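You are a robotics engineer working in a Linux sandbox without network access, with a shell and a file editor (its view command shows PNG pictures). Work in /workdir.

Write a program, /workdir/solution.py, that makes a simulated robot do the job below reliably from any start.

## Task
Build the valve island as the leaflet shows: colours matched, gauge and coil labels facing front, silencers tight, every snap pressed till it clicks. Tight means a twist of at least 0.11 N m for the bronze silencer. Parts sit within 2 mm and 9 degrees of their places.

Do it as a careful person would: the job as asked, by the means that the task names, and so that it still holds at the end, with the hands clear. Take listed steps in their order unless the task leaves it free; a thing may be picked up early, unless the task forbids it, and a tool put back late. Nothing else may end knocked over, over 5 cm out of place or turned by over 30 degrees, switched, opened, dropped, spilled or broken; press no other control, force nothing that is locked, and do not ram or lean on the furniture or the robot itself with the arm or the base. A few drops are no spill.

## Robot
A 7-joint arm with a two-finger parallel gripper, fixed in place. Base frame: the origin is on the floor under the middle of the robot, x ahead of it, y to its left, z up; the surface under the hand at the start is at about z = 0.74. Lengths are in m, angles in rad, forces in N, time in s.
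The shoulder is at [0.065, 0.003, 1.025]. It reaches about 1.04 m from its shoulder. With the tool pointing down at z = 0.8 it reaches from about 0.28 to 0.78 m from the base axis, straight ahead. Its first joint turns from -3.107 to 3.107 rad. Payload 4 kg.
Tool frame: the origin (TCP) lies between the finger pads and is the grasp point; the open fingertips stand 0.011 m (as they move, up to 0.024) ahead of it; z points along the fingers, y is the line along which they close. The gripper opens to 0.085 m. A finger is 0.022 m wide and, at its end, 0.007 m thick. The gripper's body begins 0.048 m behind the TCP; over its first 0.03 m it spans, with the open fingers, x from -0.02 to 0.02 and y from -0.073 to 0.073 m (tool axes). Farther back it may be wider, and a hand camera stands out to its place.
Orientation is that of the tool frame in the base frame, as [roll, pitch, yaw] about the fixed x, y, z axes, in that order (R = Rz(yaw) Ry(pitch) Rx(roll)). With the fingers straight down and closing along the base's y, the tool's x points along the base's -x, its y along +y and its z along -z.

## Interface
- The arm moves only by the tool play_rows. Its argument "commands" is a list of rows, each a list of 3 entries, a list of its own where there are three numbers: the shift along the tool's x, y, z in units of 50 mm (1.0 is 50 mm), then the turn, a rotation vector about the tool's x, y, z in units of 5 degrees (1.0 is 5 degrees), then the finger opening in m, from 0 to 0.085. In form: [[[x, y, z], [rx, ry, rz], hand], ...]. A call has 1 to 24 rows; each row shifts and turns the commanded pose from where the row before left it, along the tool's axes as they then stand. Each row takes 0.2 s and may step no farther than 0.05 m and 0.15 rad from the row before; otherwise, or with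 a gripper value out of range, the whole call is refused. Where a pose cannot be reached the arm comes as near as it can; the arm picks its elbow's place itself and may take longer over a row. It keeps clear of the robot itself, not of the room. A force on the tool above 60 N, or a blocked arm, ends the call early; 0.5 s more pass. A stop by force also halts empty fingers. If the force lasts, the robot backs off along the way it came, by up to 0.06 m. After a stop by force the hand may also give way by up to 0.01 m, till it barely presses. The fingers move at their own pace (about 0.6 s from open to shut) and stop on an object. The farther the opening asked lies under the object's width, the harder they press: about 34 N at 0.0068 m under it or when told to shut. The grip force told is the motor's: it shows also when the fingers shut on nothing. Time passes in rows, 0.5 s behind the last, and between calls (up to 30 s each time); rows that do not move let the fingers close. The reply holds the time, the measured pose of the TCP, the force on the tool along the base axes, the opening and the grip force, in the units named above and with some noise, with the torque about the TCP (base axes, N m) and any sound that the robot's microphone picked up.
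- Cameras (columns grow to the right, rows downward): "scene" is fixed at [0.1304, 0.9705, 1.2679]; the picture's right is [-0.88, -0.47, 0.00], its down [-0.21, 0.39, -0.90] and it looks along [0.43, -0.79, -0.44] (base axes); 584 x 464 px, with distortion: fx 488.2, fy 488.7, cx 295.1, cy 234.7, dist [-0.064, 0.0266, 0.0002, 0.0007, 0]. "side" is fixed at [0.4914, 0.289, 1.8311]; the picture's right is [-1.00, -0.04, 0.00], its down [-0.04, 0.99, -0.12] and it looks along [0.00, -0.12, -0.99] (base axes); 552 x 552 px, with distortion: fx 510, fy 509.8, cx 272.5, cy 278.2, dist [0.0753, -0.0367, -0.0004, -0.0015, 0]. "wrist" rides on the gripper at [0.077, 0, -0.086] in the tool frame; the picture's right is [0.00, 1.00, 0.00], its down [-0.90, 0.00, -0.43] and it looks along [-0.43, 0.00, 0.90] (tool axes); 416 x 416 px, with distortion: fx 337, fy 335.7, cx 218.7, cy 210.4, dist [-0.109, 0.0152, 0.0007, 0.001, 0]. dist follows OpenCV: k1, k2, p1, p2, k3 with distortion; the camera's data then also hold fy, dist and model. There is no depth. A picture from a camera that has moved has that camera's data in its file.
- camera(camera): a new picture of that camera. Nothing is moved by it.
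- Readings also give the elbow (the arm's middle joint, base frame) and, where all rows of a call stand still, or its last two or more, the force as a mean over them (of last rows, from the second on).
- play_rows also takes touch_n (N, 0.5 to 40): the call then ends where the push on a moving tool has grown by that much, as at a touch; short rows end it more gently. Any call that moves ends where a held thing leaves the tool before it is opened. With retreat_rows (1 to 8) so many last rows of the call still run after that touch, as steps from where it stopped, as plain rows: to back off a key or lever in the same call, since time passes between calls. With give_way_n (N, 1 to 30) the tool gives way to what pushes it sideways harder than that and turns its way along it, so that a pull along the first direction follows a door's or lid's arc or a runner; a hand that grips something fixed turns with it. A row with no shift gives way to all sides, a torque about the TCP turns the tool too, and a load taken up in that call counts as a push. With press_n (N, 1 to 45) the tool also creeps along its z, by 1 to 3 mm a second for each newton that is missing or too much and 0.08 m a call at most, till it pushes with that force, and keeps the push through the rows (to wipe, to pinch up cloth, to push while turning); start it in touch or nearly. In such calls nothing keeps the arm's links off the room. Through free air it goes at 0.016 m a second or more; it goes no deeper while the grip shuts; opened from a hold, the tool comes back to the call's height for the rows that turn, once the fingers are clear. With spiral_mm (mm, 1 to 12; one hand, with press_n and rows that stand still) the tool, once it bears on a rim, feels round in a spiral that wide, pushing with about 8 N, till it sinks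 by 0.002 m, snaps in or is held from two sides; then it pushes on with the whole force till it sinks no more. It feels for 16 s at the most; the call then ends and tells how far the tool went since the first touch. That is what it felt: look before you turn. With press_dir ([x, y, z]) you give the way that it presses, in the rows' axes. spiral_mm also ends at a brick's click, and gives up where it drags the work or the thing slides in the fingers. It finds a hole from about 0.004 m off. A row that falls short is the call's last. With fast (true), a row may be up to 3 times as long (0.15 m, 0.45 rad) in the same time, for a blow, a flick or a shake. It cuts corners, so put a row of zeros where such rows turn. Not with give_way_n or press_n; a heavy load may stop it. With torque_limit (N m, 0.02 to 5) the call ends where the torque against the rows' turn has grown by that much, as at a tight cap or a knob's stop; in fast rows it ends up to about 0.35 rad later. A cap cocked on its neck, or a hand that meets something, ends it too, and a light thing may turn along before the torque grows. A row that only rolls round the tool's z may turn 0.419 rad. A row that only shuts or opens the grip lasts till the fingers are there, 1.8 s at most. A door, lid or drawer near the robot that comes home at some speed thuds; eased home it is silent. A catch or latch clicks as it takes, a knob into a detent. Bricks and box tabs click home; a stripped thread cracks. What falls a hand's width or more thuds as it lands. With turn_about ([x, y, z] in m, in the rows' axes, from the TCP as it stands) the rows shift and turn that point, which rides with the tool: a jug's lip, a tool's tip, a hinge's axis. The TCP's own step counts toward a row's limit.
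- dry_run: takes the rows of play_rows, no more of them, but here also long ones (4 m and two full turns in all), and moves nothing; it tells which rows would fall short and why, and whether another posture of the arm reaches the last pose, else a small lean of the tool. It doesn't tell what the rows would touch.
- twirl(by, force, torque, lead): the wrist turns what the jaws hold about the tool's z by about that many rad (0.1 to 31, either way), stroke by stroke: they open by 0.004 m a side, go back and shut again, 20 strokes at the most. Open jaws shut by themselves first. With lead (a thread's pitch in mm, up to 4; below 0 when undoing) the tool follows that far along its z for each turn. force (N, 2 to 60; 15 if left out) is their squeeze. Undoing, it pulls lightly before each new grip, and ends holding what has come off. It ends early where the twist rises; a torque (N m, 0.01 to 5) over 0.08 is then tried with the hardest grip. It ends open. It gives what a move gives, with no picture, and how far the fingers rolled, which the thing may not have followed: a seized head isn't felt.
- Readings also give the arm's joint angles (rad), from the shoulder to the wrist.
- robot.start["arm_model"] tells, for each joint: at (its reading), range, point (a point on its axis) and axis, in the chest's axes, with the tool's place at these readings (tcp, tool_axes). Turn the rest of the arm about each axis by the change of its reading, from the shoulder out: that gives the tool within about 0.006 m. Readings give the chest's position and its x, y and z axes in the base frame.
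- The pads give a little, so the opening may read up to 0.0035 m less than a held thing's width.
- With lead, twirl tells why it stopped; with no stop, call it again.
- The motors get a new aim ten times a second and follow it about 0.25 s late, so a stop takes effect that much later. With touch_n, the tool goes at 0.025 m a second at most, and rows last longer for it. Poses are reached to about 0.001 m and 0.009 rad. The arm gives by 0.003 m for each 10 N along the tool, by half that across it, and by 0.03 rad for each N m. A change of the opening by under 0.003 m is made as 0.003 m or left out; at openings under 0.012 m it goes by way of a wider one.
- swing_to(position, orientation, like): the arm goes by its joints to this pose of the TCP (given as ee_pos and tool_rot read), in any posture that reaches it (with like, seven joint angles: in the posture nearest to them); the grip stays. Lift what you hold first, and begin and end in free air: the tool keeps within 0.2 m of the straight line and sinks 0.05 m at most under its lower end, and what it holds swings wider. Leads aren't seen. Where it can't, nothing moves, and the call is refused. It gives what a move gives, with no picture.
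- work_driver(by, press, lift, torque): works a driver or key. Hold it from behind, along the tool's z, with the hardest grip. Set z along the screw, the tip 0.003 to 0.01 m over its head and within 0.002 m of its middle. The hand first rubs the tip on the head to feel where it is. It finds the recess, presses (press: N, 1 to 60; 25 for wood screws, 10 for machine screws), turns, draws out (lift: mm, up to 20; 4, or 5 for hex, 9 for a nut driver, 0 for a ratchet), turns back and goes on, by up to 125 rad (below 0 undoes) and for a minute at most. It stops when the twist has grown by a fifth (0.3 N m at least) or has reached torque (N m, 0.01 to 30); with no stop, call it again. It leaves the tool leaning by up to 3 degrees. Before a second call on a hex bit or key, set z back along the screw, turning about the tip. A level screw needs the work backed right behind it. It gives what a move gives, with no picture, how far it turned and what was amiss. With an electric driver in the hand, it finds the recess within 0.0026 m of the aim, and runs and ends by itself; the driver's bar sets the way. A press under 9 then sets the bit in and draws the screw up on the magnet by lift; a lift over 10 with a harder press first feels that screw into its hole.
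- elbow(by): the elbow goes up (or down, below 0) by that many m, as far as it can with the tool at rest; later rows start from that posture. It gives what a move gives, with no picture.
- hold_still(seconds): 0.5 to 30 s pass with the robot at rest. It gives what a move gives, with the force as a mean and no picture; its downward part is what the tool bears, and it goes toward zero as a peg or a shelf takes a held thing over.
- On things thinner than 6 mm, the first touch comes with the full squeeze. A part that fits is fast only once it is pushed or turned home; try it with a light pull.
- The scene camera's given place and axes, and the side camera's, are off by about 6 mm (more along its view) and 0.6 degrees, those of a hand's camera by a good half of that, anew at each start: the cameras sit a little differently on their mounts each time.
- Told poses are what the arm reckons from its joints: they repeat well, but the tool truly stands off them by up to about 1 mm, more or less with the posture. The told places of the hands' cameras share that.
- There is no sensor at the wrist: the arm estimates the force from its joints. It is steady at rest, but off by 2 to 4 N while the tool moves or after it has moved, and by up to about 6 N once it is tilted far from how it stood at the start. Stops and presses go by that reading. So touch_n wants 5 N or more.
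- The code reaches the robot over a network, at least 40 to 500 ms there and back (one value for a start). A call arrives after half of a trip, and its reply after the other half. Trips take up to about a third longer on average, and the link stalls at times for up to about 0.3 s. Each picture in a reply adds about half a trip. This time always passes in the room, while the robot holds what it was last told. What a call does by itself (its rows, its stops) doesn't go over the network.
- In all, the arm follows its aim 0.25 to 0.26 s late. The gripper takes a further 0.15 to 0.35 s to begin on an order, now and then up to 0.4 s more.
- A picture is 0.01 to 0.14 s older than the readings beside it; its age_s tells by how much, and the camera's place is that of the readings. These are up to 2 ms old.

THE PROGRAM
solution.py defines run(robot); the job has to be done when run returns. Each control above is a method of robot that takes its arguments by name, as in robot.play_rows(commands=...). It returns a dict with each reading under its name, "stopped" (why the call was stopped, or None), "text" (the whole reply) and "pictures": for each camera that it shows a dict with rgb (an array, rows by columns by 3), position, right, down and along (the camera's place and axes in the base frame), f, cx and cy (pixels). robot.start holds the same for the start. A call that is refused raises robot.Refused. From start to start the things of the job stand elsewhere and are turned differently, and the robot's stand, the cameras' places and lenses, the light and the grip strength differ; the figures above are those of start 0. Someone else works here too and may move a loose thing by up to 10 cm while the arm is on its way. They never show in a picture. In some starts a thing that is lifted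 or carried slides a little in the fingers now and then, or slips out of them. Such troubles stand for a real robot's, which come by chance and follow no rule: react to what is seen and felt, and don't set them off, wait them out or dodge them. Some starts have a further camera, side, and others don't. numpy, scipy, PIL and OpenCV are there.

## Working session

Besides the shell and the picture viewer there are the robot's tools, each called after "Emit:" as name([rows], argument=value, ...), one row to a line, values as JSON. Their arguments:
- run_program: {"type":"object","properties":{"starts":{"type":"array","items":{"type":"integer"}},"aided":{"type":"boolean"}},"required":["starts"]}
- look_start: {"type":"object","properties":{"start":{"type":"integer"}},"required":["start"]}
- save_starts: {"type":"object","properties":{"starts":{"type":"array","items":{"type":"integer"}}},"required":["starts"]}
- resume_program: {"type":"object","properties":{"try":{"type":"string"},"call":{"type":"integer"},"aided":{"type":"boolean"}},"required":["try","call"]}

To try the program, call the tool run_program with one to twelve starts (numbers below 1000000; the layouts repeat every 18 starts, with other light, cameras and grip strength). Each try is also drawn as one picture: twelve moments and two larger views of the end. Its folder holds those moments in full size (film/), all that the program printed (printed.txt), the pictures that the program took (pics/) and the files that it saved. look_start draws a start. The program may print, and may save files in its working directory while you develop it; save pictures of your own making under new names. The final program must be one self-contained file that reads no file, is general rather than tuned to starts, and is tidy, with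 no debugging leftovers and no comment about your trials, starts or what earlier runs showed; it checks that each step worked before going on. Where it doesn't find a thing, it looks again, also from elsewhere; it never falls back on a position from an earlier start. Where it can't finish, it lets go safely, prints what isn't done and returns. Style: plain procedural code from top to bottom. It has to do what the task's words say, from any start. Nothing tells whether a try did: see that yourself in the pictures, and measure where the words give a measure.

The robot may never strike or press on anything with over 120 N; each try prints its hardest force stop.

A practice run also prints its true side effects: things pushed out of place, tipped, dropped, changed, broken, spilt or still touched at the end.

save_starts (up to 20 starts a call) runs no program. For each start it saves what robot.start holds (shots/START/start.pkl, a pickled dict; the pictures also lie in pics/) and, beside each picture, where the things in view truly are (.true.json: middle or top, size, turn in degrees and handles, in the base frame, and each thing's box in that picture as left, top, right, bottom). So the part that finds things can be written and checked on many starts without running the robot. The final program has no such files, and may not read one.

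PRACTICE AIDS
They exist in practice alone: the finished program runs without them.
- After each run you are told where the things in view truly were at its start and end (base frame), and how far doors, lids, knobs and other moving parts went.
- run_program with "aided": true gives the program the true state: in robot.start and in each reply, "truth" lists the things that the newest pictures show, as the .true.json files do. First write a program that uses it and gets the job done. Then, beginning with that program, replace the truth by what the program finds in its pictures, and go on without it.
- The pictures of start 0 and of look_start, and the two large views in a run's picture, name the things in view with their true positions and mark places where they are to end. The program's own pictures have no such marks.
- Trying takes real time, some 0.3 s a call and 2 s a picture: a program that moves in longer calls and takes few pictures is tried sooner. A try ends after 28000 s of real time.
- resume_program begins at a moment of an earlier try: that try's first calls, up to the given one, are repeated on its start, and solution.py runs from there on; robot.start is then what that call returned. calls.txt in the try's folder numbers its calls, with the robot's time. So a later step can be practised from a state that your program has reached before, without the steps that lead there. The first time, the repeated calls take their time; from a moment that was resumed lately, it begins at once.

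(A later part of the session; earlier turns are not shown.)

Emit:
run_program(starts=[1009,2018,3030,4040,5049,6058,7068,8079,9088,10097,11112,12121])

```text
start 1009: the program ran to its end; ended at 1264 s after 654 calls; force stops 0; side effects: none; picture: runs/021_start1009/film.png
truly, at the start (base frame, m): black solenoid coil middle [0.472, 0.323, 0.754], turned -122.0 degrees; black solenoid coil middle [0.53, 0.312, 0.754], turned -126.0 degrees; black solenoid coil middle [0.479, -0.025, 0.754], turned -71.0 degrees; black solenoid coil middle [0.516, -0.115, 0.754], turned -98.0 degrees; red clamp valve middle [0.714, 0.491, 0.769], turned -93.0 degrees; red coil cap middle [0.515, 0.217, 0.747], turned 133.0 degrees; yellow clamp valve middle [0.653, 0.401, 0.769], turned -111.0 degrees; yellow coil cap middle [0.724, 0.1, 0.747], turned 52.0 degrees; green clamp valve middle [0.673, -0.097, 0.769], turned -96.0 degrees; green coil cap middle [0.734, 0.144, 0.747], turned 16.0 degrees; blue clamp valve middle [0.633, -0.187, 0.769], turned -81.0 degrees; blue coil cap middle [0.485, 0.537, 0.747], turned -82.0 degrees; black blanking plate middle [0.637, -0.255, 0.748], turned -5.0 degrees; bronze silencer middle [0.765, 0.38, 0.78], turned -90.0 degrees; bronze silencer middle [0.765, 0.32, 0.78], turned -90.0 degrees; pressure gauge middle [0.765, -0.08, 0.781], turned -90.0 degrees
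truly, at the end (base frame, m): black solenoid coil middle [0.616, 0.15, 0.808], turned -90.0 degrees; black solenoid coil middle [0.616, 0.242, 0.808], turned -90.0 degrees; black solenoid coil middle [0.616, 0.058, 0.808], turned -90.0 degrees; black solenoid coil middle [0.616, 0.196, 0.808], turned -90.0 degrees; red clamp valve middle [0.635, 0.242, 0.8], turned -90.0 degrees; red coil cap middle [0.621, 0.242, 0.829], turned 136.0 degrees; yellow clamp valve middle [0.635, 0.196, 0.8], turned -90.0 degrees; yellow coil cap middle [0.621, 0.196, 0.829], turned 51.0 degrees; green clamp valve middle [0.635, 0.15, 0.8], turned -90.0 degrees; green coil cap middle [0.621, 0.15, 0.829], turned 14.0 degrees; blue clamp valve middle [0.635, 0.058, 0.8], turned -90.0 degrees; blue coil cap middle [0.621, 0.058, 0.829], turned -141.0 degrees; black blanking plate middle [0.635, 0.104, 0.779], turned -90.0 degrees; bronze silencer middle [0.613, 0.296, 0.787], turned -99.0 degrees; bronze silencer middle [0.659, 0.296, 0.787], turned -74.0 degrees; pressure gauge middle [0.657, 0.004, 0.787], turned -90.0 degrees
Red valve: it slipped out of the fingers.
Coil on the yellow valve: it slipped out of the fingers.
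Coil on the yellow valve: it slipped out of the fingers.
The valve island is built.

start 2018: the program ran to its end; ended at 1345 s after 662 calls; force stops 0; side effects: none; picture: runs/021_start2018/film.png
truly, at the start (base frame, m): black solenoid coil middle [0.591, 0.394, 0.754], turned -66.0 degrees; black solenoid coil middle [0.473, 0.343, 0.754], turned -90.0 degrees; black solenoid coil middle [0.54, -0.048, 0.754], turned -101.0 degrees; black solenoid coil middle [0.455, -0.13, 0.754], turned -107.0 degrees; red clamp valve middle [0.809, 0.388, 0.769], turned -105.0 degrees; red coil cap middle [0.717, 0.207, 0.747], turned 91.0 degrees; yellow clamp valve middle [0.665, 0.34, 0.769], turned -99.0 degrees; yellow coil cap middle [0.569, 0.121, 0.747], turned -82.0 degrees; green clamp valve middle [0.645, -0.135, 0.754], turned -172.0 degrees; green coil cap middle [0.479, -0.264, 0.747], turned 91.0 degrees; blue clamp valve middle [0.759, -0.209, 0.769], turned -119.0 degrees; blue coil cap middle [0.712, -0.039, 0.747], turned 62.0 degrees; black blanking plate middle [0.652, -0.321, 0.748], turned -161.0 degrees; bronze silencer middle [0.765, 0.33, 0.78], turned -90.0 degrees; bronze silencer middle [0.765, 0.27, 0.78], turned -90.0 degrees; pressure gauge middle [0.765, -0.13, 0.781], turned -90.0 degrees
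truly, at the end (base frame, m): black solenoid coil middle [0.616, 0.192, 0.808], turned -90.0 degrees; black solenoid coil middle [0.616, 0.007, 0.808], turned -90.0 degrees; black solenoid coil middle [0.616, 0.146, 0.808], turned -90.0 degrees; black solenoid coil middle [0.616, 0.1, 0.808], turned -90.0 degrees; red clamp valve middle [0.635, 0.192, 0.8], turned -90.0 degrees; red coil cap middle [0.621, 0.192, 0.829], turned 90.0 degrees; yellow clamp valve middle [0.635, 0.146, 0.8], turned -90.0 degrees; yellow coil cap middle [0.621, 0.146, 0.829], turned -62.0 degrees; green clamp valve middle [0.635, 0.1, 0.8], turned -90.0 degrees; green coil cap middle [0.621, 0.1, 0.829], turned 135.0 degrees; blue clamp valve middle [0.635, 0.008, 0.8], turned -90.0 degrees; blue coil cap middle [0.621, 0.008, 0.829], turned 64.0 degrees; black blanking plate middle [0.635, 0.054, 0.779], turned -90.0 degrees; bronze silencer middle [0.659, 0.246, 0.787], turned -92.0 degrees; bronze silencer middle [0.613, 0.246, 0.787], turned -45.0 degrees; pressure gauge middle [0.657, -0.046, 0.787], turned -90.0 degrees
Coil on the red valve: it slipped out of the fingers.
Coil on the blue valve: it slipped out of the fingers.
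Coil on the blue valve: the fingers met something on the way down.
The valve island is built.

start 3030: the program ran to its end; ended at 1275 s after 599 calls; force stops 0; side effects: none; picture: runs/021_start3030/film.png
truly, at the start (base frame, m): black solenoid coil middle [0.4, 0.46, 0.754], turned -81.0 degrees; black solenoid coil middle [0.406, 0.323, 0.754], turned -87.0 degrees; black solenoid coil middle [0.48, -0.061, 0.754], turned -65.0 degrees; black solenoid coil middle [0.53, -0.206, 0.754], turned -94.0 degrees; red clamp valve middle [0.644, 0.487, 0.754], turned -88.0 degrees; red coil cap middle [0.717, 0.228, 0.747], turned -49.0 degrees; yellow clamp valve middle [0.604, 0.391, 0.769], turned -75.0 degrees; yellow coil cap middle [0.487, 0.26, 0.747], turned -123.0 degrees; green clamp valve middle [0.636, -0.084, 0.754], turned 142.0 degrees; green coil cap middle [0.72, -0.187, 0.747], turned 165.0 degrees; blue clamp valve middle [0.631, -0.16, 0.769], turned -102.0 degrees; blue coil cap middle [0.418, 0.051, 0.747], turned 101.0 degrees; black blanking plate middle [0.698, 0.07, 0.748], turned -87.0 degrees; bronze silencer middle [0.715, 0.38, 0.78], turned -90.0 degrees; bronze silencer middle [0.715, 0.32, 0.78], turned -90.0 degrees; pressure gauge middle [0.715, -0.08, 0.781], turned -90.0 degrees
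truly, at the end (base frame, m): black solenoid coil middle [0.566, 0.15, 0.808], turned -90.0 degrees; black solenoid coil middle [0.566, 0.242, 0.808], turned -90.0 degrees; black solenoid coil middle [0.566, 0.196, 0.808], turned -91.0 degrees; black solenoid coil middle [0.566, 0.058, 0.808], turned -90.0 degrees; red clamp valve middle [0.585, 0.242, 0.8], turned -91.0 degrees; red coil cap middle [0.571, 0.242, 0.829], turned -33.0 degrees; yellow clamp valve middle [0.585, 0.196, 0.8], turned -90.0 degrees; yellow coil cap middle [0.571, 0.196, 0.829], turned -141.0 degrees; green clamp valve middle [0.585, 0.15, 0.8], turned -90.0 degrees; green coil cap middle [0.571, 0.15, 0.829], turned -163.0 degrees; blue clamp valve middle [0.585, 0.058, 0.8], turned -90.0 degrees; blue coil cap middle [0.571, 0.058, 0.829], turned 85.0 degrees; black blanking plate middle [0.585, 0.104, 0.779], turned -90.0 degrees; bronze silencer middle [0.563, 0.296, 0.787], turned -56.0 degrees; bronze silencer middle [0.609, 0.296, 0.787], turned -94.0 degrees; pressure gauge middle [0.607, 0.004, 0.787], turned -91.0 degrees
The valve island is built.

start 4040: the program ran to its end; ended at 1105 s after 537 calls; force stops 0; side effects: none; picture: runs/021_start4040/film.png
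truly, at the start (base frame, m): black solenoid coil middle [0.5, 0.546, 0.754], turned -49.0 degrees; black solenoid coil middle [0.472, 0.435, 0.754], turned -55.0 degrees; black solenoid coil middle [0.495, 0.024, 0.754], turned -70.0 degrees; black solenoid coil middle [0.412, 0.022, 0.754], turned -100.0 degrees; red clamp valve middle [0.648, 0.567, 0.769], turned -99.0 degrees; red coil cap middle [0.46, 0.358, 0.747], turned 9.0 degrees; yellow clamp valve middle [0.599, 0.482, 0.769], turned -110.0 degrees; yellow coil cap middle [0.417, 0.214, 0.747], turned -92.0 degrees; green clamp valve middle [0.691, 0.15, 0.769], turned -53.0 degrees; green coil cap middle [0.378, 0.173, 0.747], turned 90.0 degrees; blue clamp valve middle [0.588, 0.013, 0.769], turned -80.0 degrees; blue coil cap middle [0.378, 0.092, 0.747], turned -92.0 degrees; black blanking plate middle [0.724, -0.115, 0.748], turned -174.0 degrees; bronze silencer middle [0.715, 0.48, 0.78], turned -90.0 degrees; bronze silencer middle [0.715, 0.42, 0.78], turned -90.0 degrees; pressure gauge middle [0.715, 0.02, 0.781], turned -90.0 degrees
truly, at the end (base frame, m): black solenoid coil middle [0.566, 0.296, 0.808], turned -90.0 degrees; black solenoid coil middle [0.567, 0.342, 0.808], turned -90.0 degrees; black solenoid coil middle [0.566, 0.25, 0.808], turned -90.0 degrees; black solenoid coil middle [0.566, 0.158, 0.808], turned -90.0 degrees; red clamp valve middle [0.585, 0.342, 0.8], turned -90.0 degrees; red coil cap middle [0.571, 0.342, 0.829], turned -1.0 degrees; yellow clamp valve middle [0.585, 0.296, 0.8], turned -90.0 degrees; yellow coil cap middle [0.571, 0.296, 0.829], turned -90.0 degrees; green clamp valve middle [0.585, 0.25, 0.8], turned -90.0 degrees; green coil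 cap middle [0.571, 0.25, 0.829], turned 90.0 degrees; blue clamp valve middle [0.585, 0.158, 0.8], turned -90.0 degrees; blue coil cap middle [0.571, 0.158, 0.829], turned -90.0 degrees; black blanking plate middle [0.585, 0.204, 0.779], turned -90.0 degrees; bronze silencer middle [0.563, 0.396, 0.787], turned -125.0 degrees; bronze silencer middle [0.609, 0.396, 0.787], turned -87.0 degrees; pressure gauge middle [0.607, 0.104, 0.787], turned -90.0 degrees
The valve island is built.

start 5049: the program ran to its end; ended at 1103 s after 527 calls; force stops 0; side effects: none; picture: runs/021_start5049/film.png
truly, at the start (base frame, m): black solenoid coil middle [0.417, 0.407, 0.754], turned -114.0 degrees; black solenoid coil middle [0.488, 0.326, 0.754], turned -96.0 degrees; black solenoid coil middle [0.541, -0.088, 0.754], turned -88.0 degrees; black solenoid coil middle [0.483, -0.15, 0.754], turned -76.0 degrees; red clamp valve middle [0.59, 0.438, 0.769], turned -84.0 degrees; red coil cap middle [0.748, 0.209, 0.747], turned -34.0 degrees; yellow clamp valve middle [0.588, 0.386, 0.769], turned -80.0 degrees; yellow coil cap middle [0.35, 0.32, 0.747], turned 32.0 degrees; green clamp valve middle [0.617, -0.085, 0.769], turned -101.0 degrees; green coil cap middle [0.662, 0.286, 0.747], turned 120.0 degrees; blue clamp valve middle [0.592, -0.197, 0.769], turned -107.0 degrees; blue coil cap middle [0.46, 0.146, 0.747], turned -71.0 degrees; black blanking plate middle [0.338, -0.01, 0.748], turned -163.0 degrees; bronze silencer middle [0.715, 0.38, 0.78], turned -90.0 degrees; bronze silencer middle [0.715, 0.32, 0.78], turned -90.0 degrees; pressure gauge middle [0.715, -0.08, 0.781], turned -90.0 degrees
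truly, at the end (base frame, m): black solenoid coil middle [0.566, 0.196, 0.808], turned -90.0 degrees; black solenoid coil middle [0.566, 0.242, 0.808], turned -90.0 degrees; black solenoid coil middle [0.566, 0.15, 0.808], turned -90.0 degrees; black solenoid coil middle [0.566, 0.058, 0.808], turned -90.0 degrees; red clamp valve middle [0.585, 0.242, 0.8], turned -90.0 degrees; red coil cap middle [0.571, 0.242, 0.829], turned -21.0 degrees; yellow clamp valve middle [0.585, 0.196, 0.8], turned -90.0 degrees; yellow coil cap middle [0.571, 0.196, 0.829], turned 3.0 degrees; green clamp valve middle [0.585, 0.15, 0.8], turned -90.0 degrees; green coil cap middle [0.571, 0.15, 0.829], turned 105.0 degrees; blue clamp valve middle [0.585, 0.058, 0.8], turned -90.0 degrees; blue coil cap middle [0.571, 0.058, 0.829], turned -84.0 degrees; black blanking plate middle [0.585, 0.104, 0.779], turned -90.0 degrees; bronze silencer middle [0.563, 0.296, 0.787], turned -60.0 degrees; bronze silencer middle [0.609, 0.296, 0.787], turned -78.0 degrees; pressure gauge middle [0.607, 0.004, 0.787], turned -90.0 degrees
Coil on the blue valve: it slipped out of the fingers.
Coil on the blue valve: the fingers met something on the way down.
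The valve island is built.

start 6058: the program ran to its end; ended at 1218 s after 547 calls; force stops 0; side effects: none; picture: runs/021_start6058/film.png
truly, at the start (base frame, m): black solenoid coil middle [0.495, 0.391, 0.754], turned -93.0 degrees; black solenoid coil middle [0.391, 0.315, 0.754], turned -117.0 degrees; black solenoid coil middle [0.539, -0.016, 0.754], turned -98.0 degrees; black solenoid coil middle [0.618, -0.148, 0.754], turned -88.0 degrees; red clamp valve middle [0.66, 0.532, 0.769], turned -77.0 degrees; red coil cap middle [0.444, 0.42, 0.747], turned 0.0 degrees; yellow clamp valve middle [0.618, 0.422, 0.754], turned 119.0 degrees; yellow coil cap middle [0.419, 0.031, 0.747], turned -48.0 degrees; green clamp valve middle [0.619, -0.024, 0.769], turned -92.0 degrees; green coil cap middle [0.385, 0.263, 0.747], turned 70.0 degrees; blue clamp valve middle [0.702, -0.123, 0.769], turned -69.0 degrees; blue coil cap middle [0.379, 0.076, 0.747], turned -1.0 degrees; black blanking plate middle [0.501, -0.158, 0.748], turned -177.0 degrees; bronze silencer middle [0.715, 0.43, 0.78], turned -90.0 degrees; bronze silencer middle [0.715, 0.37, 0.78], turned -90.0 degrees; pressure gauge middle [0.715, -0.03, 0.781], turned -90.0 degrees
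truly, at the end (base frame, m): black solenoid coil middle [0.566, 0.292, 0.808], turned -90.0 degrees; black solenoid coil middle [0.566, 0.246, 0.808], turned -90.0 degrees; black solenoid coil middle [0.566, 0.2, 0.808], turned -90.0 degrees; black solenoid coil middle [0.566, 0.108, 0.808], turned -90.0 degrees; red clamp valve middle [0.585, 0.292, 0.8], turned -90.0 degrees; red coil cap middle [0.571, 0.292, 0.829], turned -14.0 degrees; yellow clamp valve middle [0.585, 0.246, 0.8], turned -90.0 degrees; yellow coil cap middle [0.571, 0.246, 0.829], turned -18.0 degrees; green clamp valve middle [0.585, 0.2, 0.8], turned -90.0 degrees; green coil cap middle [0.571, 0.2, 0.829], turned 38.0 degrees; blue clamp valve middle [0.585, 0.108, 0.8], turned -90.0 degrees; blue coil cap middle [0.571, 0.108, 0.829], turned -1.0 degrees; black blanking plate middle [0.585, 0.154, 0.779], turned -90.0 degrees; bronze silencer middle [0.563, 0.346, 0.787], turned -51.0 degrees; bronze silencer middle [0.609, 0.346, 0.787], turned -90.0 degrees; pressure gauge middle [0.607, 0.054, 0.787], turned -90.0 degrees
The valve island is built.

start 7068: the program ran to its end; ended at 1188 s after 604 calls; force stops 0; side effects: none; picture: runs/021_start7068/film.png
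truly, at the start (base frame, m): black solenoid coil middle [0.476, 0.412, 0.754], turned -81.0 degrees; black solenoid coil middle [0.533, 0.442, 0.754], turned -75.0 degrees; black solenoid coil middle [0.442, -0.011, 0.754], turned -60.0 degrees; black solenoid coil middle [0.581, -0.081, 0.754], turned -64.0 degrees; red clamp valve middle [0.724, 0.516, 0.754], turned -145.0 degrees; red coil cap middle [0.485, 0.094, 0.747], turned -31.0 degrees; yellow clamp valve middle [0.646, 0.432, 0.769], turned -85.0 degrees; yellow coil cap middle [0.623, 0.486, 0.747], turned -53.0 degrees; green clamp valve middle [0.675, -0.041, 0.769], turned -90.0 degrees; green coil cap middle [0.449, 0.251, 0.747], turned -154.0 degrees; blue clamp valve middle [0.698, -0.136, 0.754], turned -156.0 degrees; blue coil cap middle [0.516, 0.247, 0.747], turned 54.0 degrees; black blanking plate middle [0.411, 0.177, 0.748], turned 141.0 degrees; bronze silencer middle [0.765, 0.43, 0.78], turned -90.0 degrees; bronze silencer middle [0.765, 0.37, 0.78], turned -90.0 degrees; pressure gauge middle [0.765, -0.03, 0.781], turned -90.0 degrees
truly, at the end (base frame, m): black solenoid coil middle [0.616, 0.246, 0.808], turned -90.0 degrees; black solenoid coil middle [0.616, 0.292, 0.808], turned -90.0 degrees; black solenoid coil middle [0.616, 0.2, 0.808], turned -90.0 degrees; black solenoid coil middle [0.616, 0.108, 0.808], turned -90.0 degrees; red clamp valve middle [0.635, 0.292, 0.8], turned -90.0 degrees; red coil cap middle [0.621, 0.292, 0.829], turned -15.0 degrees; yellow clamp valve middle [0.635, 0.246, 0.8], turned -90.0 degrees; yellow coil cap middle [0.621, 0.246, 0.829], turned -69.0 degrees; green clamp valve middle [0.635, 0.2, 0.8], turned -90.0 degrees;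 green coil cap middle [0.621, 0.2, 0.829], turned -170.0 degrees; blue clamp valve middle [0.635, 0.108, 0.8], turned -90.0 degrees; blue coil cap middle [0.621, 0.108, 0.829], turned 38.0 degrees; black blanking plate middle [0.635, 0.154, 0.779], turned -90.0 degrees; bronze silencer middle [0.613, 0.346, 0.787], turned -118.0 degrees; bronze silencer middle [0.659, 0.346, 0.787], turned -90.0 degrees; pressure gauge middle [0.657, 0.054, 0.787], turned -90.0 degrees
Coil on the red valve: it slipped out of the fingers.
Coil on the green valve: it slipped out of the fingers.
The valve island is built.

start 8079: the program ran to its end; ended at 1446 s after 617 calls; force stops 0; side effects: none; picture: runs/021_start8079/film.png
truly, at the start (base frame, m): black solenoid coil middle [0.481, 0.277, 0.754], turned 51.0 degrees; black solenoid coil middle [0.435, 0.191, 0.754], turned -58.0 degrees; black solenoid coil middle [0.538, -0.049, 0.754], turned -60.0 degrees; black solenoid coil middle [0.45, -0.189, 0.754], turned -122.0 degrees; red clamp valve middle [0.74, 0.358, 0.769], turned -98.0 degrees; red coil cap middle [0.525, -0.294, 0.747], turned -29.0 degrees; yellow clamp valve middle [0.671, 0.286, 0.769], turned -99.0 degrees; yellow coil cap middle [0.526, 0.226, 0.747], turned -162.0 degrees; green clamp valve middle [0.674, -0.162, 0.754], turned -49.0 degrees; green coil cap middle [0.554, -0.103, 0.747], turned 85.0 degrees; blue clamp valve middle [0.666, -0.285, 0.769], turned -103.0 degrees; blue coil cap middle [0.378, 0.049, 0.747], turned 133.0 degrees; black blanking plate middle [0.62, -0.412, 0.748], turned -119.0 degrees; bronze silencer middle [0.765, 0.28, 0.78], turned -90.0 degrees; bronze silencer middle [0.765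, 0.22, 0.78], turned -90.0 degrees; pressure gauge middle [0.765, -0.18, 0.781], turned -90.0 degrees
truly, at the end (base frame, m): black solenoid coil middle [0.616, -0.042, 0.808], turned -90.0 degrees; black solenoid coil middle [0.616, 0.142, 0.808], turned -91.0 degrees; black solenoid coil middle [0.616, 0.096, 0.808], turned -91.0 degrees; black solenoid coil middle [0.616, 0.05, 0.808], turned -90.0 degrees; red clamp valve middle [0.635, 0.142, 0.8], turned -90.0 degrees; red coil cap middle [0.621, 0.142, 0.829], turned 13.0 degrees; yellow clamp valve middle [0.635, 0.096, 0.8], turned -90.0 degrees; yellow coil cap middle [0.621, 0.096, 0.829], turned -176.0 degrees; green clamp valve middle [0.635, 0.05, 0.8], turned -89.0 degrees; green coil cap middle [0.621, 0.05, 0.829], turned 100.0 degrees; blue clamp valve middle [0.635, -0.042, 0.8], turned -90.0 degrees; blue coil cap middle [0.621, -0.042, 0.829], turned 118.0 degrees; black blanking plate middle [0.635, 0.004, 0.779], turned -90.0 degrees; bronze silencer middle [0.613, 0.196, 0.787], turned -129.0 degrees; bronze silencer middle [0.659, 0.196, 0.787], turned -93.0 degrees; pressure gauge middle [0.657, -0.096, 0.787], turned -90.0 degrees
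Blanking plate: it slipped out of the fingers.
Green valve: it slipped out of the fingers.
Coil on the green valve: the fingers did not shut on it.
The valve island is built.

start 9088: the program ran to its end; ended at 1277 s after 635 calls; force stops 0; side effects: none; picture: runs/021_start9088/film.png
truly, at the start (base frame, m): black solenoid coil middle [0.451, 0.523, 0.754], turned 2.0 degrees; black solenoid coil middle [0.382, 0.35, 0.754], turned -121.0 degrees; black solenoid coil middle [0.409, -0.005, 0.754], turned -99.0 degrees; black solenoid coil middle [0.531, -0.057, 0.754], turned -122.0 degrees; red clamp valve middle [0.72, 0.527, 0.769], turned -85.0 degrees; red coil cap middle [0.409, 0.476, 0.747], turned 143.0 degrees; yellow clamp valve middle [0.6, 0.439, 0.769], turned -96.0 degrees; yellow coil cap middle [0.642, 0.578, 0.747], turned 101.0 degrees; green clamp valve middle [0.612, -0.027, 0.754], turned 101.0 degrees; green coil cap middle [0.488, 0.191, 0.747], turned -129.0 degrees; blue clamp valve middle [0.613, -0.129, 0.754], turned 7.0 degrees; blue coil cap middle [0.398, 0.301, 0.747], turned -119.0 degrees; black blanking plate middle [0.3, -0.053, 0.748], turned -131.0 degrees; bronze silencer middle [0.715, 0.43, 0.78], turned -90.0 degrees; bronze silencer middle [0.715, 0.37, 0.78], turned -90.0 degrees; pressure gauge middle [0.715, -0.03, 0.781], turned -90.0 degrees
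truly, at the end (base frame, m): black solenoid coil middle [0.566, 0.108, 0.808], turned -90.0 degrees; black solenoid coil middle [0.566, 0.292, 0.808], turned -90.0 degrees; black solenoid coil middle [0.566, 0.246, 0.808], turned -90.0 degrees; black solenoid coil middle [0.566, 0.2, 0.808], turned -90.0 degrees; red clamp valve middle [0.585, 0.292, 0.8], turned -90.0 degrees; red coil cap middle [0.571, 0.292, 0.829], turned 112.0 degrees; yellow clamp valve middle [0.585, 0.246, 0.8], turned -90.0 degrees; yellow coil cap middle [0.571, 0.246, 0.829], turned 133.0 degrees; green clamp valve middle [0.585, 0.2, 0.8], turned -90.0 degrees; green coil cap middle [0.571, 0.2, 0.829], turned -142.0 degrees; blue clamp valve middle [0.585, 0.108, 0.8], turned -90.0 degrees; blue coil cap middle [0.571, 0.108, 0.829], turned -150.0 degrees; black blanking plate middle [0.585, 0.154, 0.779], turned -90.0 degrees; bronze silencer middle [0.563, 0.346, 0.787], turned -67.0 degrees; bronze silencer middle [0.609, 0.346, 0.787], turned -92.0 degrees; pressure gauge middle [0.607, 0.054, 0.787], turned -90.0 degrees
Yellow valve: it slipped out of the fingers.
The valve island is built.

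start 10097: the program ran to its end; ended at 1087 s after 555 calls; force stops 0; side effects: none; picture: runs/021_start10097/film.png
truly, at the start (base frame, m): black solenoid coil middle [0.439, 0.492, 0.754], turned -117.0 degrees; black solenoid coil middle [0.387, 0.381, 0.754], turned -97.0 degrees; black solenoid coil middle [0.488, -0.054, 0.754], turned -123.0 degrees; black solenoid coil middle [0.487, 0.004, 0.754], turned -165.0 degrees; red clamp valve middle [0.597, 0.536, 0.769], turned -99.0 degrees; red coil cap middle [0.673, 0.178, 0.747], turned 159.0 degrees; yellow clamp valve middle [0.631, 0.458, 0.754], turned 73.0 degrees; yellow coil cap middle [0.667, 0.276, 0.747], turned 107.0 degrees; green clamp valve middle [0.633, -0.029, 0.769], turned -90.0 degrees; green coil cap middle [0.308, 0.306, 0.747], turned 66.0 degrees; blue clamp valve middle [0.641, -0.11, 0.769], turned -120.0 degrees; blue coil cap middle [0.382, 0.208, 0.747], turned 39.0 degrees; black blanking plate middle [0.657, 0.061, 0.748], turned -167.0 degrees; bronze silencer middle [0.715, 0.43, 0.78], turned -90.0 degrees; bronze silencer middle [0.715, 0.37, 0.78], turned -90.0 degrees; pressure gauge middle [0.715, -0.03, 0.781], turned -90.0 degrees
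truly, at the end (base frame, m): black solenoid coil middle [0.567, 0.292, 0.808], turned -90.0 degrees; black solenoid coil middle [0.566, 0.108, 0.808], turned -90.0 degrees; black solenoid coil middle [0.566, 0.2, 0.808], turned -90.0 degrees; black solenoid coil middle [0.566, 0.246, 0.808], turned -90.0 degrees; red clamp valve middle [0.585, 0.292, 0.8], turned -90.0 degrees; red coil cap middle [0.571, 0.292, 0.829], turned 176.0 degrees; yellow clamp valve middle [0.585, 0.246, 0.8], turned -90.0 degrees; yellow coil cap middle [0.571, 0.246, 0.829], turned 107.0 degrees; green clamp valve middle [0.585, 0.2, 0.8], turned -90.0 degrees; green coil cap middle [0.571, 0.2, 0.829], turned 35.0 degrees; blue clamp valve middle [0.585, 0.108, 0.8], turned -90.0 degrees; blue coil cap middle [0.571, 0.108, 0.829], turned 25.0 degrees; black blanking plate middle [0.585, 0.154, 0.779], turned -90.0 degrees; bronze silencer middle [0.563, 0.346, 0.787], turned -68.0 degrees; bronze silencer middle [0.609, 0.346, 0.787], turned -88.0 degrees; pressure gauge middle [0.607, 0.054, 0.787], turned -90.0 degrees
Coil on the red valve: the fingers did not shut on it.
The valve island is built.

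start 11112: the program ran to its end; ended at 1134 s after 583 calls; force stops 0; side effects: none; picture: runs/021_start11112/film.png
truly, at the start (base frame, m): black solenoid coil middle [0.4, 0.46, 0.754], turned -81.0 degrees; black solenoid coil middle [0.406, 0.323, 0.754], turned -87.0 degrees; black solenoid coil middle [0.48, -0.061, 0.754], turned -65.0 degrees; black solenoid coil middle [0.53, -0.206, 0.754], turned -94.0 degrees; red clamp valve middle [0.644, 0.487, 0.754], turned -88.0 degrees; red coil cap middle [0.717, 0.228, 0.747], turned -49.0 degrees; yellow clamp valve middle [0.604, 0.391, 0.769], turned -75.0 degrees; yellow coil cap middle [0.487, 0.26, 0.747], turned -123.0 degrees; green clamp valve middle [0.636, -0.084, 0.754], turned 142.0 degrees; green coil cap middle [0.72, -0.187, 0.747], turned 165.0 degrees; blue clamp valve middle [0.631, -0.16, 0.769], turned -102.0 degrees; blue coil cap middle [0.418, 0.051, 0.747], turned 101.0 degrees; black blanking plate middle [0.698, 0.07, 0.748], turned -87.0 degrees; bronze silencer middle [0.715, 0.38, 0.78], turned -90.0 degrees; bronze silencer middle [0.715, 0.32, 0.78], turned -90.0 degrees; pressure gauge middle [0.715, -0.08, 0.781], turned -90.0 degrees
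truly, at the end (base frame, m): black solenoid coil middle [0.566, 0.15, 0.808], turned -90.0 degrees; black solenoid coil middle [0.566, 0.242, 0.808], turned -90.0 degrees; black solenoid coil middle [0.566, 0.196, 0.808], turned -90.0 degrees; black solenoid coil middle [0.566, 0.057, 0.808], turned -90.0 degrees; red clamp valve middle [0.585, 0.242, 0.8], turned -90.0 degrees; red coil cap middle [0.571, 0.242, 0.829], turned -33.0 degrees; yellow clamp valve middle [0.585, 0.196, 0.8], turned -90.0 degrees; yellow coil cap middle [0.571, 0.196, 0.829], turned -139.0 degrees; green clamp valve middle [0.585, 0.15, 0.8], turned -89.0 degrees; green coil cap middle [0.571, 0.15, 0.829], turned -163.0 degrees; blue clamp valve middle [0.585, 0.058, 0.8], turned -90.0 degrees; blue coil cap middle [0.571, 0.058, 0.829], turned 87.0 degrees; black blanking plate middle [0.585, 0.104, 0.779], turned -90.0 degrees; bronze silencer middle [0.563, 0.296, 0.787], turned -57.0 degrees; bronze silencer middle [0.609, 0.296, 0.787], turned -93.0 degrees; pressure gauge middle [0.607, 0.004, 0.787], turned -89.0 degrees
The valve island is built.

start 12121: the program ran to its end; ended at 1184 s after 540 calls; force stops 0; side effects: none; picture: runs/021_start12121/film.png
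truly, at the start (base frame, m): black solenoid coil middle [0.438, 0.425, 0.754], turned -64.0 degrees; black solenoid coil middle [0.426, 0.24, 0.754], turned -87.0 degrees; black solenoid coil middle [0.475, -0.088, 0.754], turned -76.0 degrees; black solenoid coil middle [0.379, -0.162, 0.754], turned -83.0 degrees; red clamp valve middle [0.596, 0.397, 0.769], turned -113.0 degrees; red coil cap middle [0.689, 0.094, 0.747], turned 128.0 degrees; yellow clamp valve middle [0.587, 0.326, 0.769], turned -88.0 degrees; yellow coil cap middle [0.499, 0.086, 0.747], turned 57.0 degrees; green clamp valve middle [0.614, -0.133, 0.769], turned -75.0 degrees; green coil cap middle [0.67, 0.144, 0.747], turned -155.0 degrees; blue clamp valve middle [0.625, -0.204, 0.769], turned -111.0 degrees; blue coil cap middle [0.734, 0.184, 0.747], turned -59.0 degrees; black blanking plate middle [0.618, -0.304, 0.748], turned 24.0 degrees; bronze silencer middle [0.715, 0.33, 0.78], turned -90.0 degrees; bronze silencer middle [0.715, 0.27, 0.78], turned -90.0 degrees; pressure gauge middle [0.715, -0.13, 0.781], turned -90.0 degrees
truly, at the end (base frame, m): black solenoid coil middle [0.566, 0.008, 0.808], turned -90.0 degrees; black solenoid coil middle [0.566, 0.192, 0.808], turned -90.0 degrees; black solenoid coil middle [0.566, 0.146, 0.808], turned -90.0 degrees; black solenoid coil middle [0.566, 0.1, 0.808], turned -90.0 degrees; red clamp valve middle [0.585, 0.192, 0.8], turned -90.0 degrees; red coil cap middle [0.571, 0.192, 0.829], turned 129.0 degrees; yellow clamp valve middle [0.585, 0.146, 0.8], turned -90.0 degrees; yellow coil cap middle [0.571, 0.146, 0.829], turned 58.0 degrees; green clamp valve middle [0.585, 0.1, 0.8], turned -90.0 degrees; green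 coil cap middle [0.571, 0.1, 0.829], turned -154.0 degrees; blue clamp valve middle [0.585, 0.008, 0.8], turned -90.0 degrees; blue coil cap middle [0.571, 0.008, 0.829], turned -74.0 degrees; black blanking plate middle [0.585, 0.054, 0.779], turned -90.0 degrees; bronze silencer middle [0.563, 0.246, 0.787], turned -49.0 degrees; bronze silencer middle [0.609, 0.246, 0.787], turned -73.0 degrees; pressure gauge middle [0.607, -0.046, 0.787], turned -90.0 degrees
The valve island is built.
```

```bash
cd /workdir && cat ev.sh && ./ev.sh 021 2>&1 | head -80
```

```text
#!/bin/bash
for d in /workdir/runs/$1_*; do echo "--- $(basename $d): snaps $(grep -c 'snap' $d/log.txt) tight $(grep -c 'torque asked' $d/log.txt)"; grep -A1 "not seated" $d/log.txt | grep check | cut -c1-150; grep "TROUBLE\|spiral\|lost\|detour\|pull\|pop\|thud\|crack\|make_safe\|cost 10[0-9]\|fingertips" $d/log.txt | cut -c1-${W:-170}; done
--- 021_start1009: snaps 11 tight 2
[136s v16] TROUBLE red valve it slipped out of the fingers 
[302s v28]     spiral [-0.4 -0.5  1.2] F [-1.  4. 12.] w 28.0 32.9 {'the tool went since the first touch': [-0.0004, -0.0008, -0.0048]} 
[358s v33] TROUBLE coil on the yellow valve it slipped out of the fingers 
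[407s v37]   lost coil 1 [0.4274 0.3088 0.7536] e/c/s 0.36 0.18 1.00
[435s v39] TROUBLE coil on the yellow valve it slipped out of the fingers 
[484s v43]   lost coil 1 [0.4281 0.3081 0.7536] e/c/s 0.41 0.86 1.00
[571s v49]   detour
[1221s v81]     fingertips [-0.   0.   1.1] F [-1. -1.  7.] w 0.0 26.8  
--- 021_start10097: snaps 11 tight 2
[316s v29] TROUBLE coil on the red valve the fingers did not shut on it 
[1037s v67]     fingertips [ 0.4  0.6 -0.4] F [-2.  1.  8.] w 0.0 27.3  
[1076s v70]     spiral [-0.4 -1.3  1. ] F [-2.  1.  3.] w 39.6 29.6 {'the tool went since the first touch': [-0.0001, -0.002, -0.0157]} stop
--- 021_start11112: snaps 11 tight 2
[140s v16]   detour
[286s v25]   detour
[966s v62]   plan fitting [0.5234 0.031  0.7498] cost 102.9 w18 tip [-2. -7. 15.] h10 l-0 o44 -> (array([ 0.52, -0.14,  0.75]), array([0., 1., 0.])) h-11 l-0 o44
[977s v63]   lost fitting [0.5229 0.0309 0.7498] e/c/s 0.75 0.30 0.94
[982s v64]   plan fitting [0.5233 0.0309 0.7498] cost 103.7 w18 tip [-2. -7. 15.] h10 l-0 o44 -> (array([ 0.52, -0.14,  0.75]), array([-0.,  1.,  0.])) h-11 l-0 o44
[991s v65]   lost fitting [0.523  0.0308 0.7498] e/c/s 0.78 0.30 0.94
[996s v66]   plan fitting [0.5233 0.0308 0.7498] cost 104.7 w18 tip [-1. -7. 15.] h20 l-0 o38 -> (array([ 0.52, -0.14,  0.75]), array([-0.,  1.,  0.])) h-1 l-0 o38
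[1004s v67]   plan fitting [0.5232 0.0308 0.7498] cost 104.6 w18 tip [-1. -7. 15.] h20 l-0 o38 -> (array([ 0.52, -0.14,  0.75]), array([0., 1., 0.])) h-1 l-0 o38
[1052s v69]   detour
[1089s v71]     fingertips [0.4 0.9 2. ] F [-1. -2.  6.] w 0.0 27.1  
--- 021_start12121: snaps 11 tight 2
[1127s v64]     fingertips [-0.3 -0.3 -0.6] F [-0. -2.  7.] w 0.0 18.1  
--- 021_start2018: snaps 11 tight 2
[133s v15]   detour
[272s v24]   detour
[282s v25]   lost green valve [ 0.5681 -0.183   0.7534] e/c/s 0.40 0.77 0.98
[293s v25]   detour
[337s v27]     fingertips [ 0.6 -0.1  1.1] F [-1.  1.  7.] w 0.0 27.3  
[402s v32] TROUBLE coil on the red valve it slipped out of the fingers 
[419s v34]   lost coil 2 [0.5846 0.4079 0.7515] e/c/s 0.30 0.79 1.00
[428s v35]   detour
[437s v36]   lost coil 2 [0.591  0.4061 0.7573] e/c/s 0.26 0.66 1.00
[437s v36]   detour
[578s v47] TROUBLE coil on the blue valve it slipped out of the fingers 
[595s v49]   lost coil 1 [0.4841 0.3371 0.7573] e/c/s 0.26 0.53 1.00
[605s v50]   lost coil 1 [0.4958 0.3363 0.7573] e/c/s 0.35 0.59 1.00
[614s v50] TROUBLE coil on the blue valve the fingers met something on the way down 
[623s v51]   lost coil 1 [0.4903 0.335  0.7573] e/c/s 0.21 0.79 1.00
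[641s v53]   lost coil 1 [0.4928 0.3401 0.7573] e/c/s 0.20 0.25 1.00
[688s v57]   lost silencer 2 [0.7636 0.273  0.7803] e/c/s 0.22 0.86 1.00
[852s v69]   lost holder 1 [0.7598 0.301  0.7515] e/c/s 0.21 0.16 0.86
[852s v69]   lost silencer 1 [0.7636 0.3329 0.7803] e/c/s 0.42 0.86 1.00
[852s v69]   lost silencer 2 [0.7634 0.2706 0.7803] e/c/s 0.23 0.88 1.00
[1240s v80]   lost gauge [ 0.7693 -0.1273  0.7803] e/c/s 0.25 -0.43 0.73
[1294s v82]     fingertips [ 0.5 -0.9  1.3] F [-1.  1.  6.] w 0.0 27.2  
[1307s v84]   lost holder 2 [ 0.7667 -0.0994  0.7515] e/c/s 0.71 0.35 1.00
--- 021_start3030: snaps 11 tight 2
[243s v21]   check e/c/s 0.87 0.87 1.00 [-2.5  1.8 -0.7] [-0.5  0.1 -0.2]
[251s v22]   check e/c/s 0.65 0.80 1.00 [-2.4 -0.   1.1] [ 0.3 -0.2 -0.3]
[161s v16]   detour
[174s v17]   lost red valve [0.4258 0.1636 0.7525] e/c/s 0.49 0.90 0.98
[231s v20]     spiral [-2.8  0.2  2.1] F [1. 0. 3.] w 64.1 40.0 {'the tool went since the first touch': [-0.0035, -0.0003, -0.0067]} stop
[357s v29]   detour
[1107s v66]   plan fitting [0.5236 0.029  0.7479] cost 103.4 w18 tip [-2. -7. 15.] h10 l-0 o41 -> (array([ 0.52, -0.14,  0.75]), array([0., 1., 0.])) h-11 l-0 o41
[1117s v67]   lost fitting [0.5233 0.0297 0.7479] e/c/s 0.75 0.32 0.90
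[1124s v68]   plan fitting [0.5234 0.0302 0.7479] cost 104.2 w18 tip [-2. -7. 15.] h10 l0 o41 -> (array([ 0.52, -0.14,  0.75]), array([-0.,  1.,  0.])) h-11 l0 o41
[1132s v69]   plan fitting [0.5236 0.0298 0.7479] cost 104.1 w18 tip [-2. -7. 15.] h10 l-0 o41 -> (array([ 0.52, -0.14,  0.75]), array([-0.,  1.,  0.])) h-11 l-0 o41
[1202s v72]     spiral [1.7 0.7 5.5] F [4. 0. 4.] w 18.8 36.9 {'the tool went since the first touch': [0.0018, 0.0011, -0.0117]} stop
[1224s v73]     fingertips [0.4 0.9 2. ] F [-2.  2.  9.] w 0.0 34.2  
--- 021_start4040: snaps 11 tight 2
[949s v59]   check e/c/s 0.50 0.79 1.00 [0.7 0.1 0.1] [-5.1 -3.6  3.2]
[1056s v65]     fingertips [ 0.8 -0.6 -0. ] F [0. 1. 6.] w 0.0 19.3  
--- 021_start5049: snaps 11 tight 2
[418s v36] TROUBLE coil on the blue valve it slipped out of the fingers 
[446s v38] TROUBLE coil on the blue valve the fingers met something on the way down 
[455s v39]   lost coil 2 [ 0.4917 -0.1522  0.758 ] e/c/s 0.31 0.56 1.00
[455s v39]   detour
[992s v63]   detour
[1053s v66]     fingertips [ 0.7 -0.  -0.2] F [-2.  1.  8.] w 0.0 19.0  
--- 021_start6058: snaps 11 tight 2
[1090s v61]   check e/c/s 0.50 0.89 1.00 [ 0.2 -0.2  0.1] [-6.2 -0.5  1.5]
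[1162s v65]     fingertips [ 0.6  0.9 -1. ] F [-2. -0.  7.] w 0.0 20.5  
--- 021_start7068: snaps 11 tight 2
[148s v16]   detour
[194s v19]   detour
[309s v27]   detour
```

```bash
cd /workdir && ls && wc -l src/* && cat build.py
```

```text
body.py
build.py
cal9.pkl
camlib.py
dv.py
ed.py
ev.sh
geom.py
good_016.py
good_019.py
lg.sh
lib0.py
lib1.py
m1.py
m2.py
m3.py
mont.py
pics
runs
shots
solution.py
src
start0
t_det.py
t_fall.py
t_fit.py
t_fit2.py
t_fit3.py
t_fit4.py
t_grip.py
t_grip2.py
t_grip3.py
t_lab.py
t_p2.py
t_paint.py
t_plan.py
t_plan2.py
t_rand.py
t_reach.py
t_rough.py
t_rv.py
t_worlds.py
v
    25 src/a2_paint.py
    64 src/a_head.py
   112 src/b_solid.py
   116 src/c_kit.py
   145 src/d_vision.py
    30 src/dev.py
   161 src/e_arm.py
   483 src/f_world.py
   237 src/g_plan.py
   473 src/h_job.py
    20 src/x_drop.py
    97 src/x_exp.py
    27 src/x_far.py
    17 src/x_res.py
    30 src/x_run.py
  2037 total
import sys,re
def build(parts,dev=True):
    t=''.join(open('/workdir/src/'+p+'.py').read() for p in parts)
    if not dev: t=''.join(l for l in t.splitlines(True) if '#DEV' not in l)
    return t
BASE=['a_head','a2_paint','b_solid','c_kit','d_vision']
ALL=BASE+['e_arm','f_world','g_plan','dev','h_job']
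if __name__=='__main__':
    open('/workdir/solution.py','w').write(build(ALL+sys.argv[2:],sys.argv[1]=='dev'))
```

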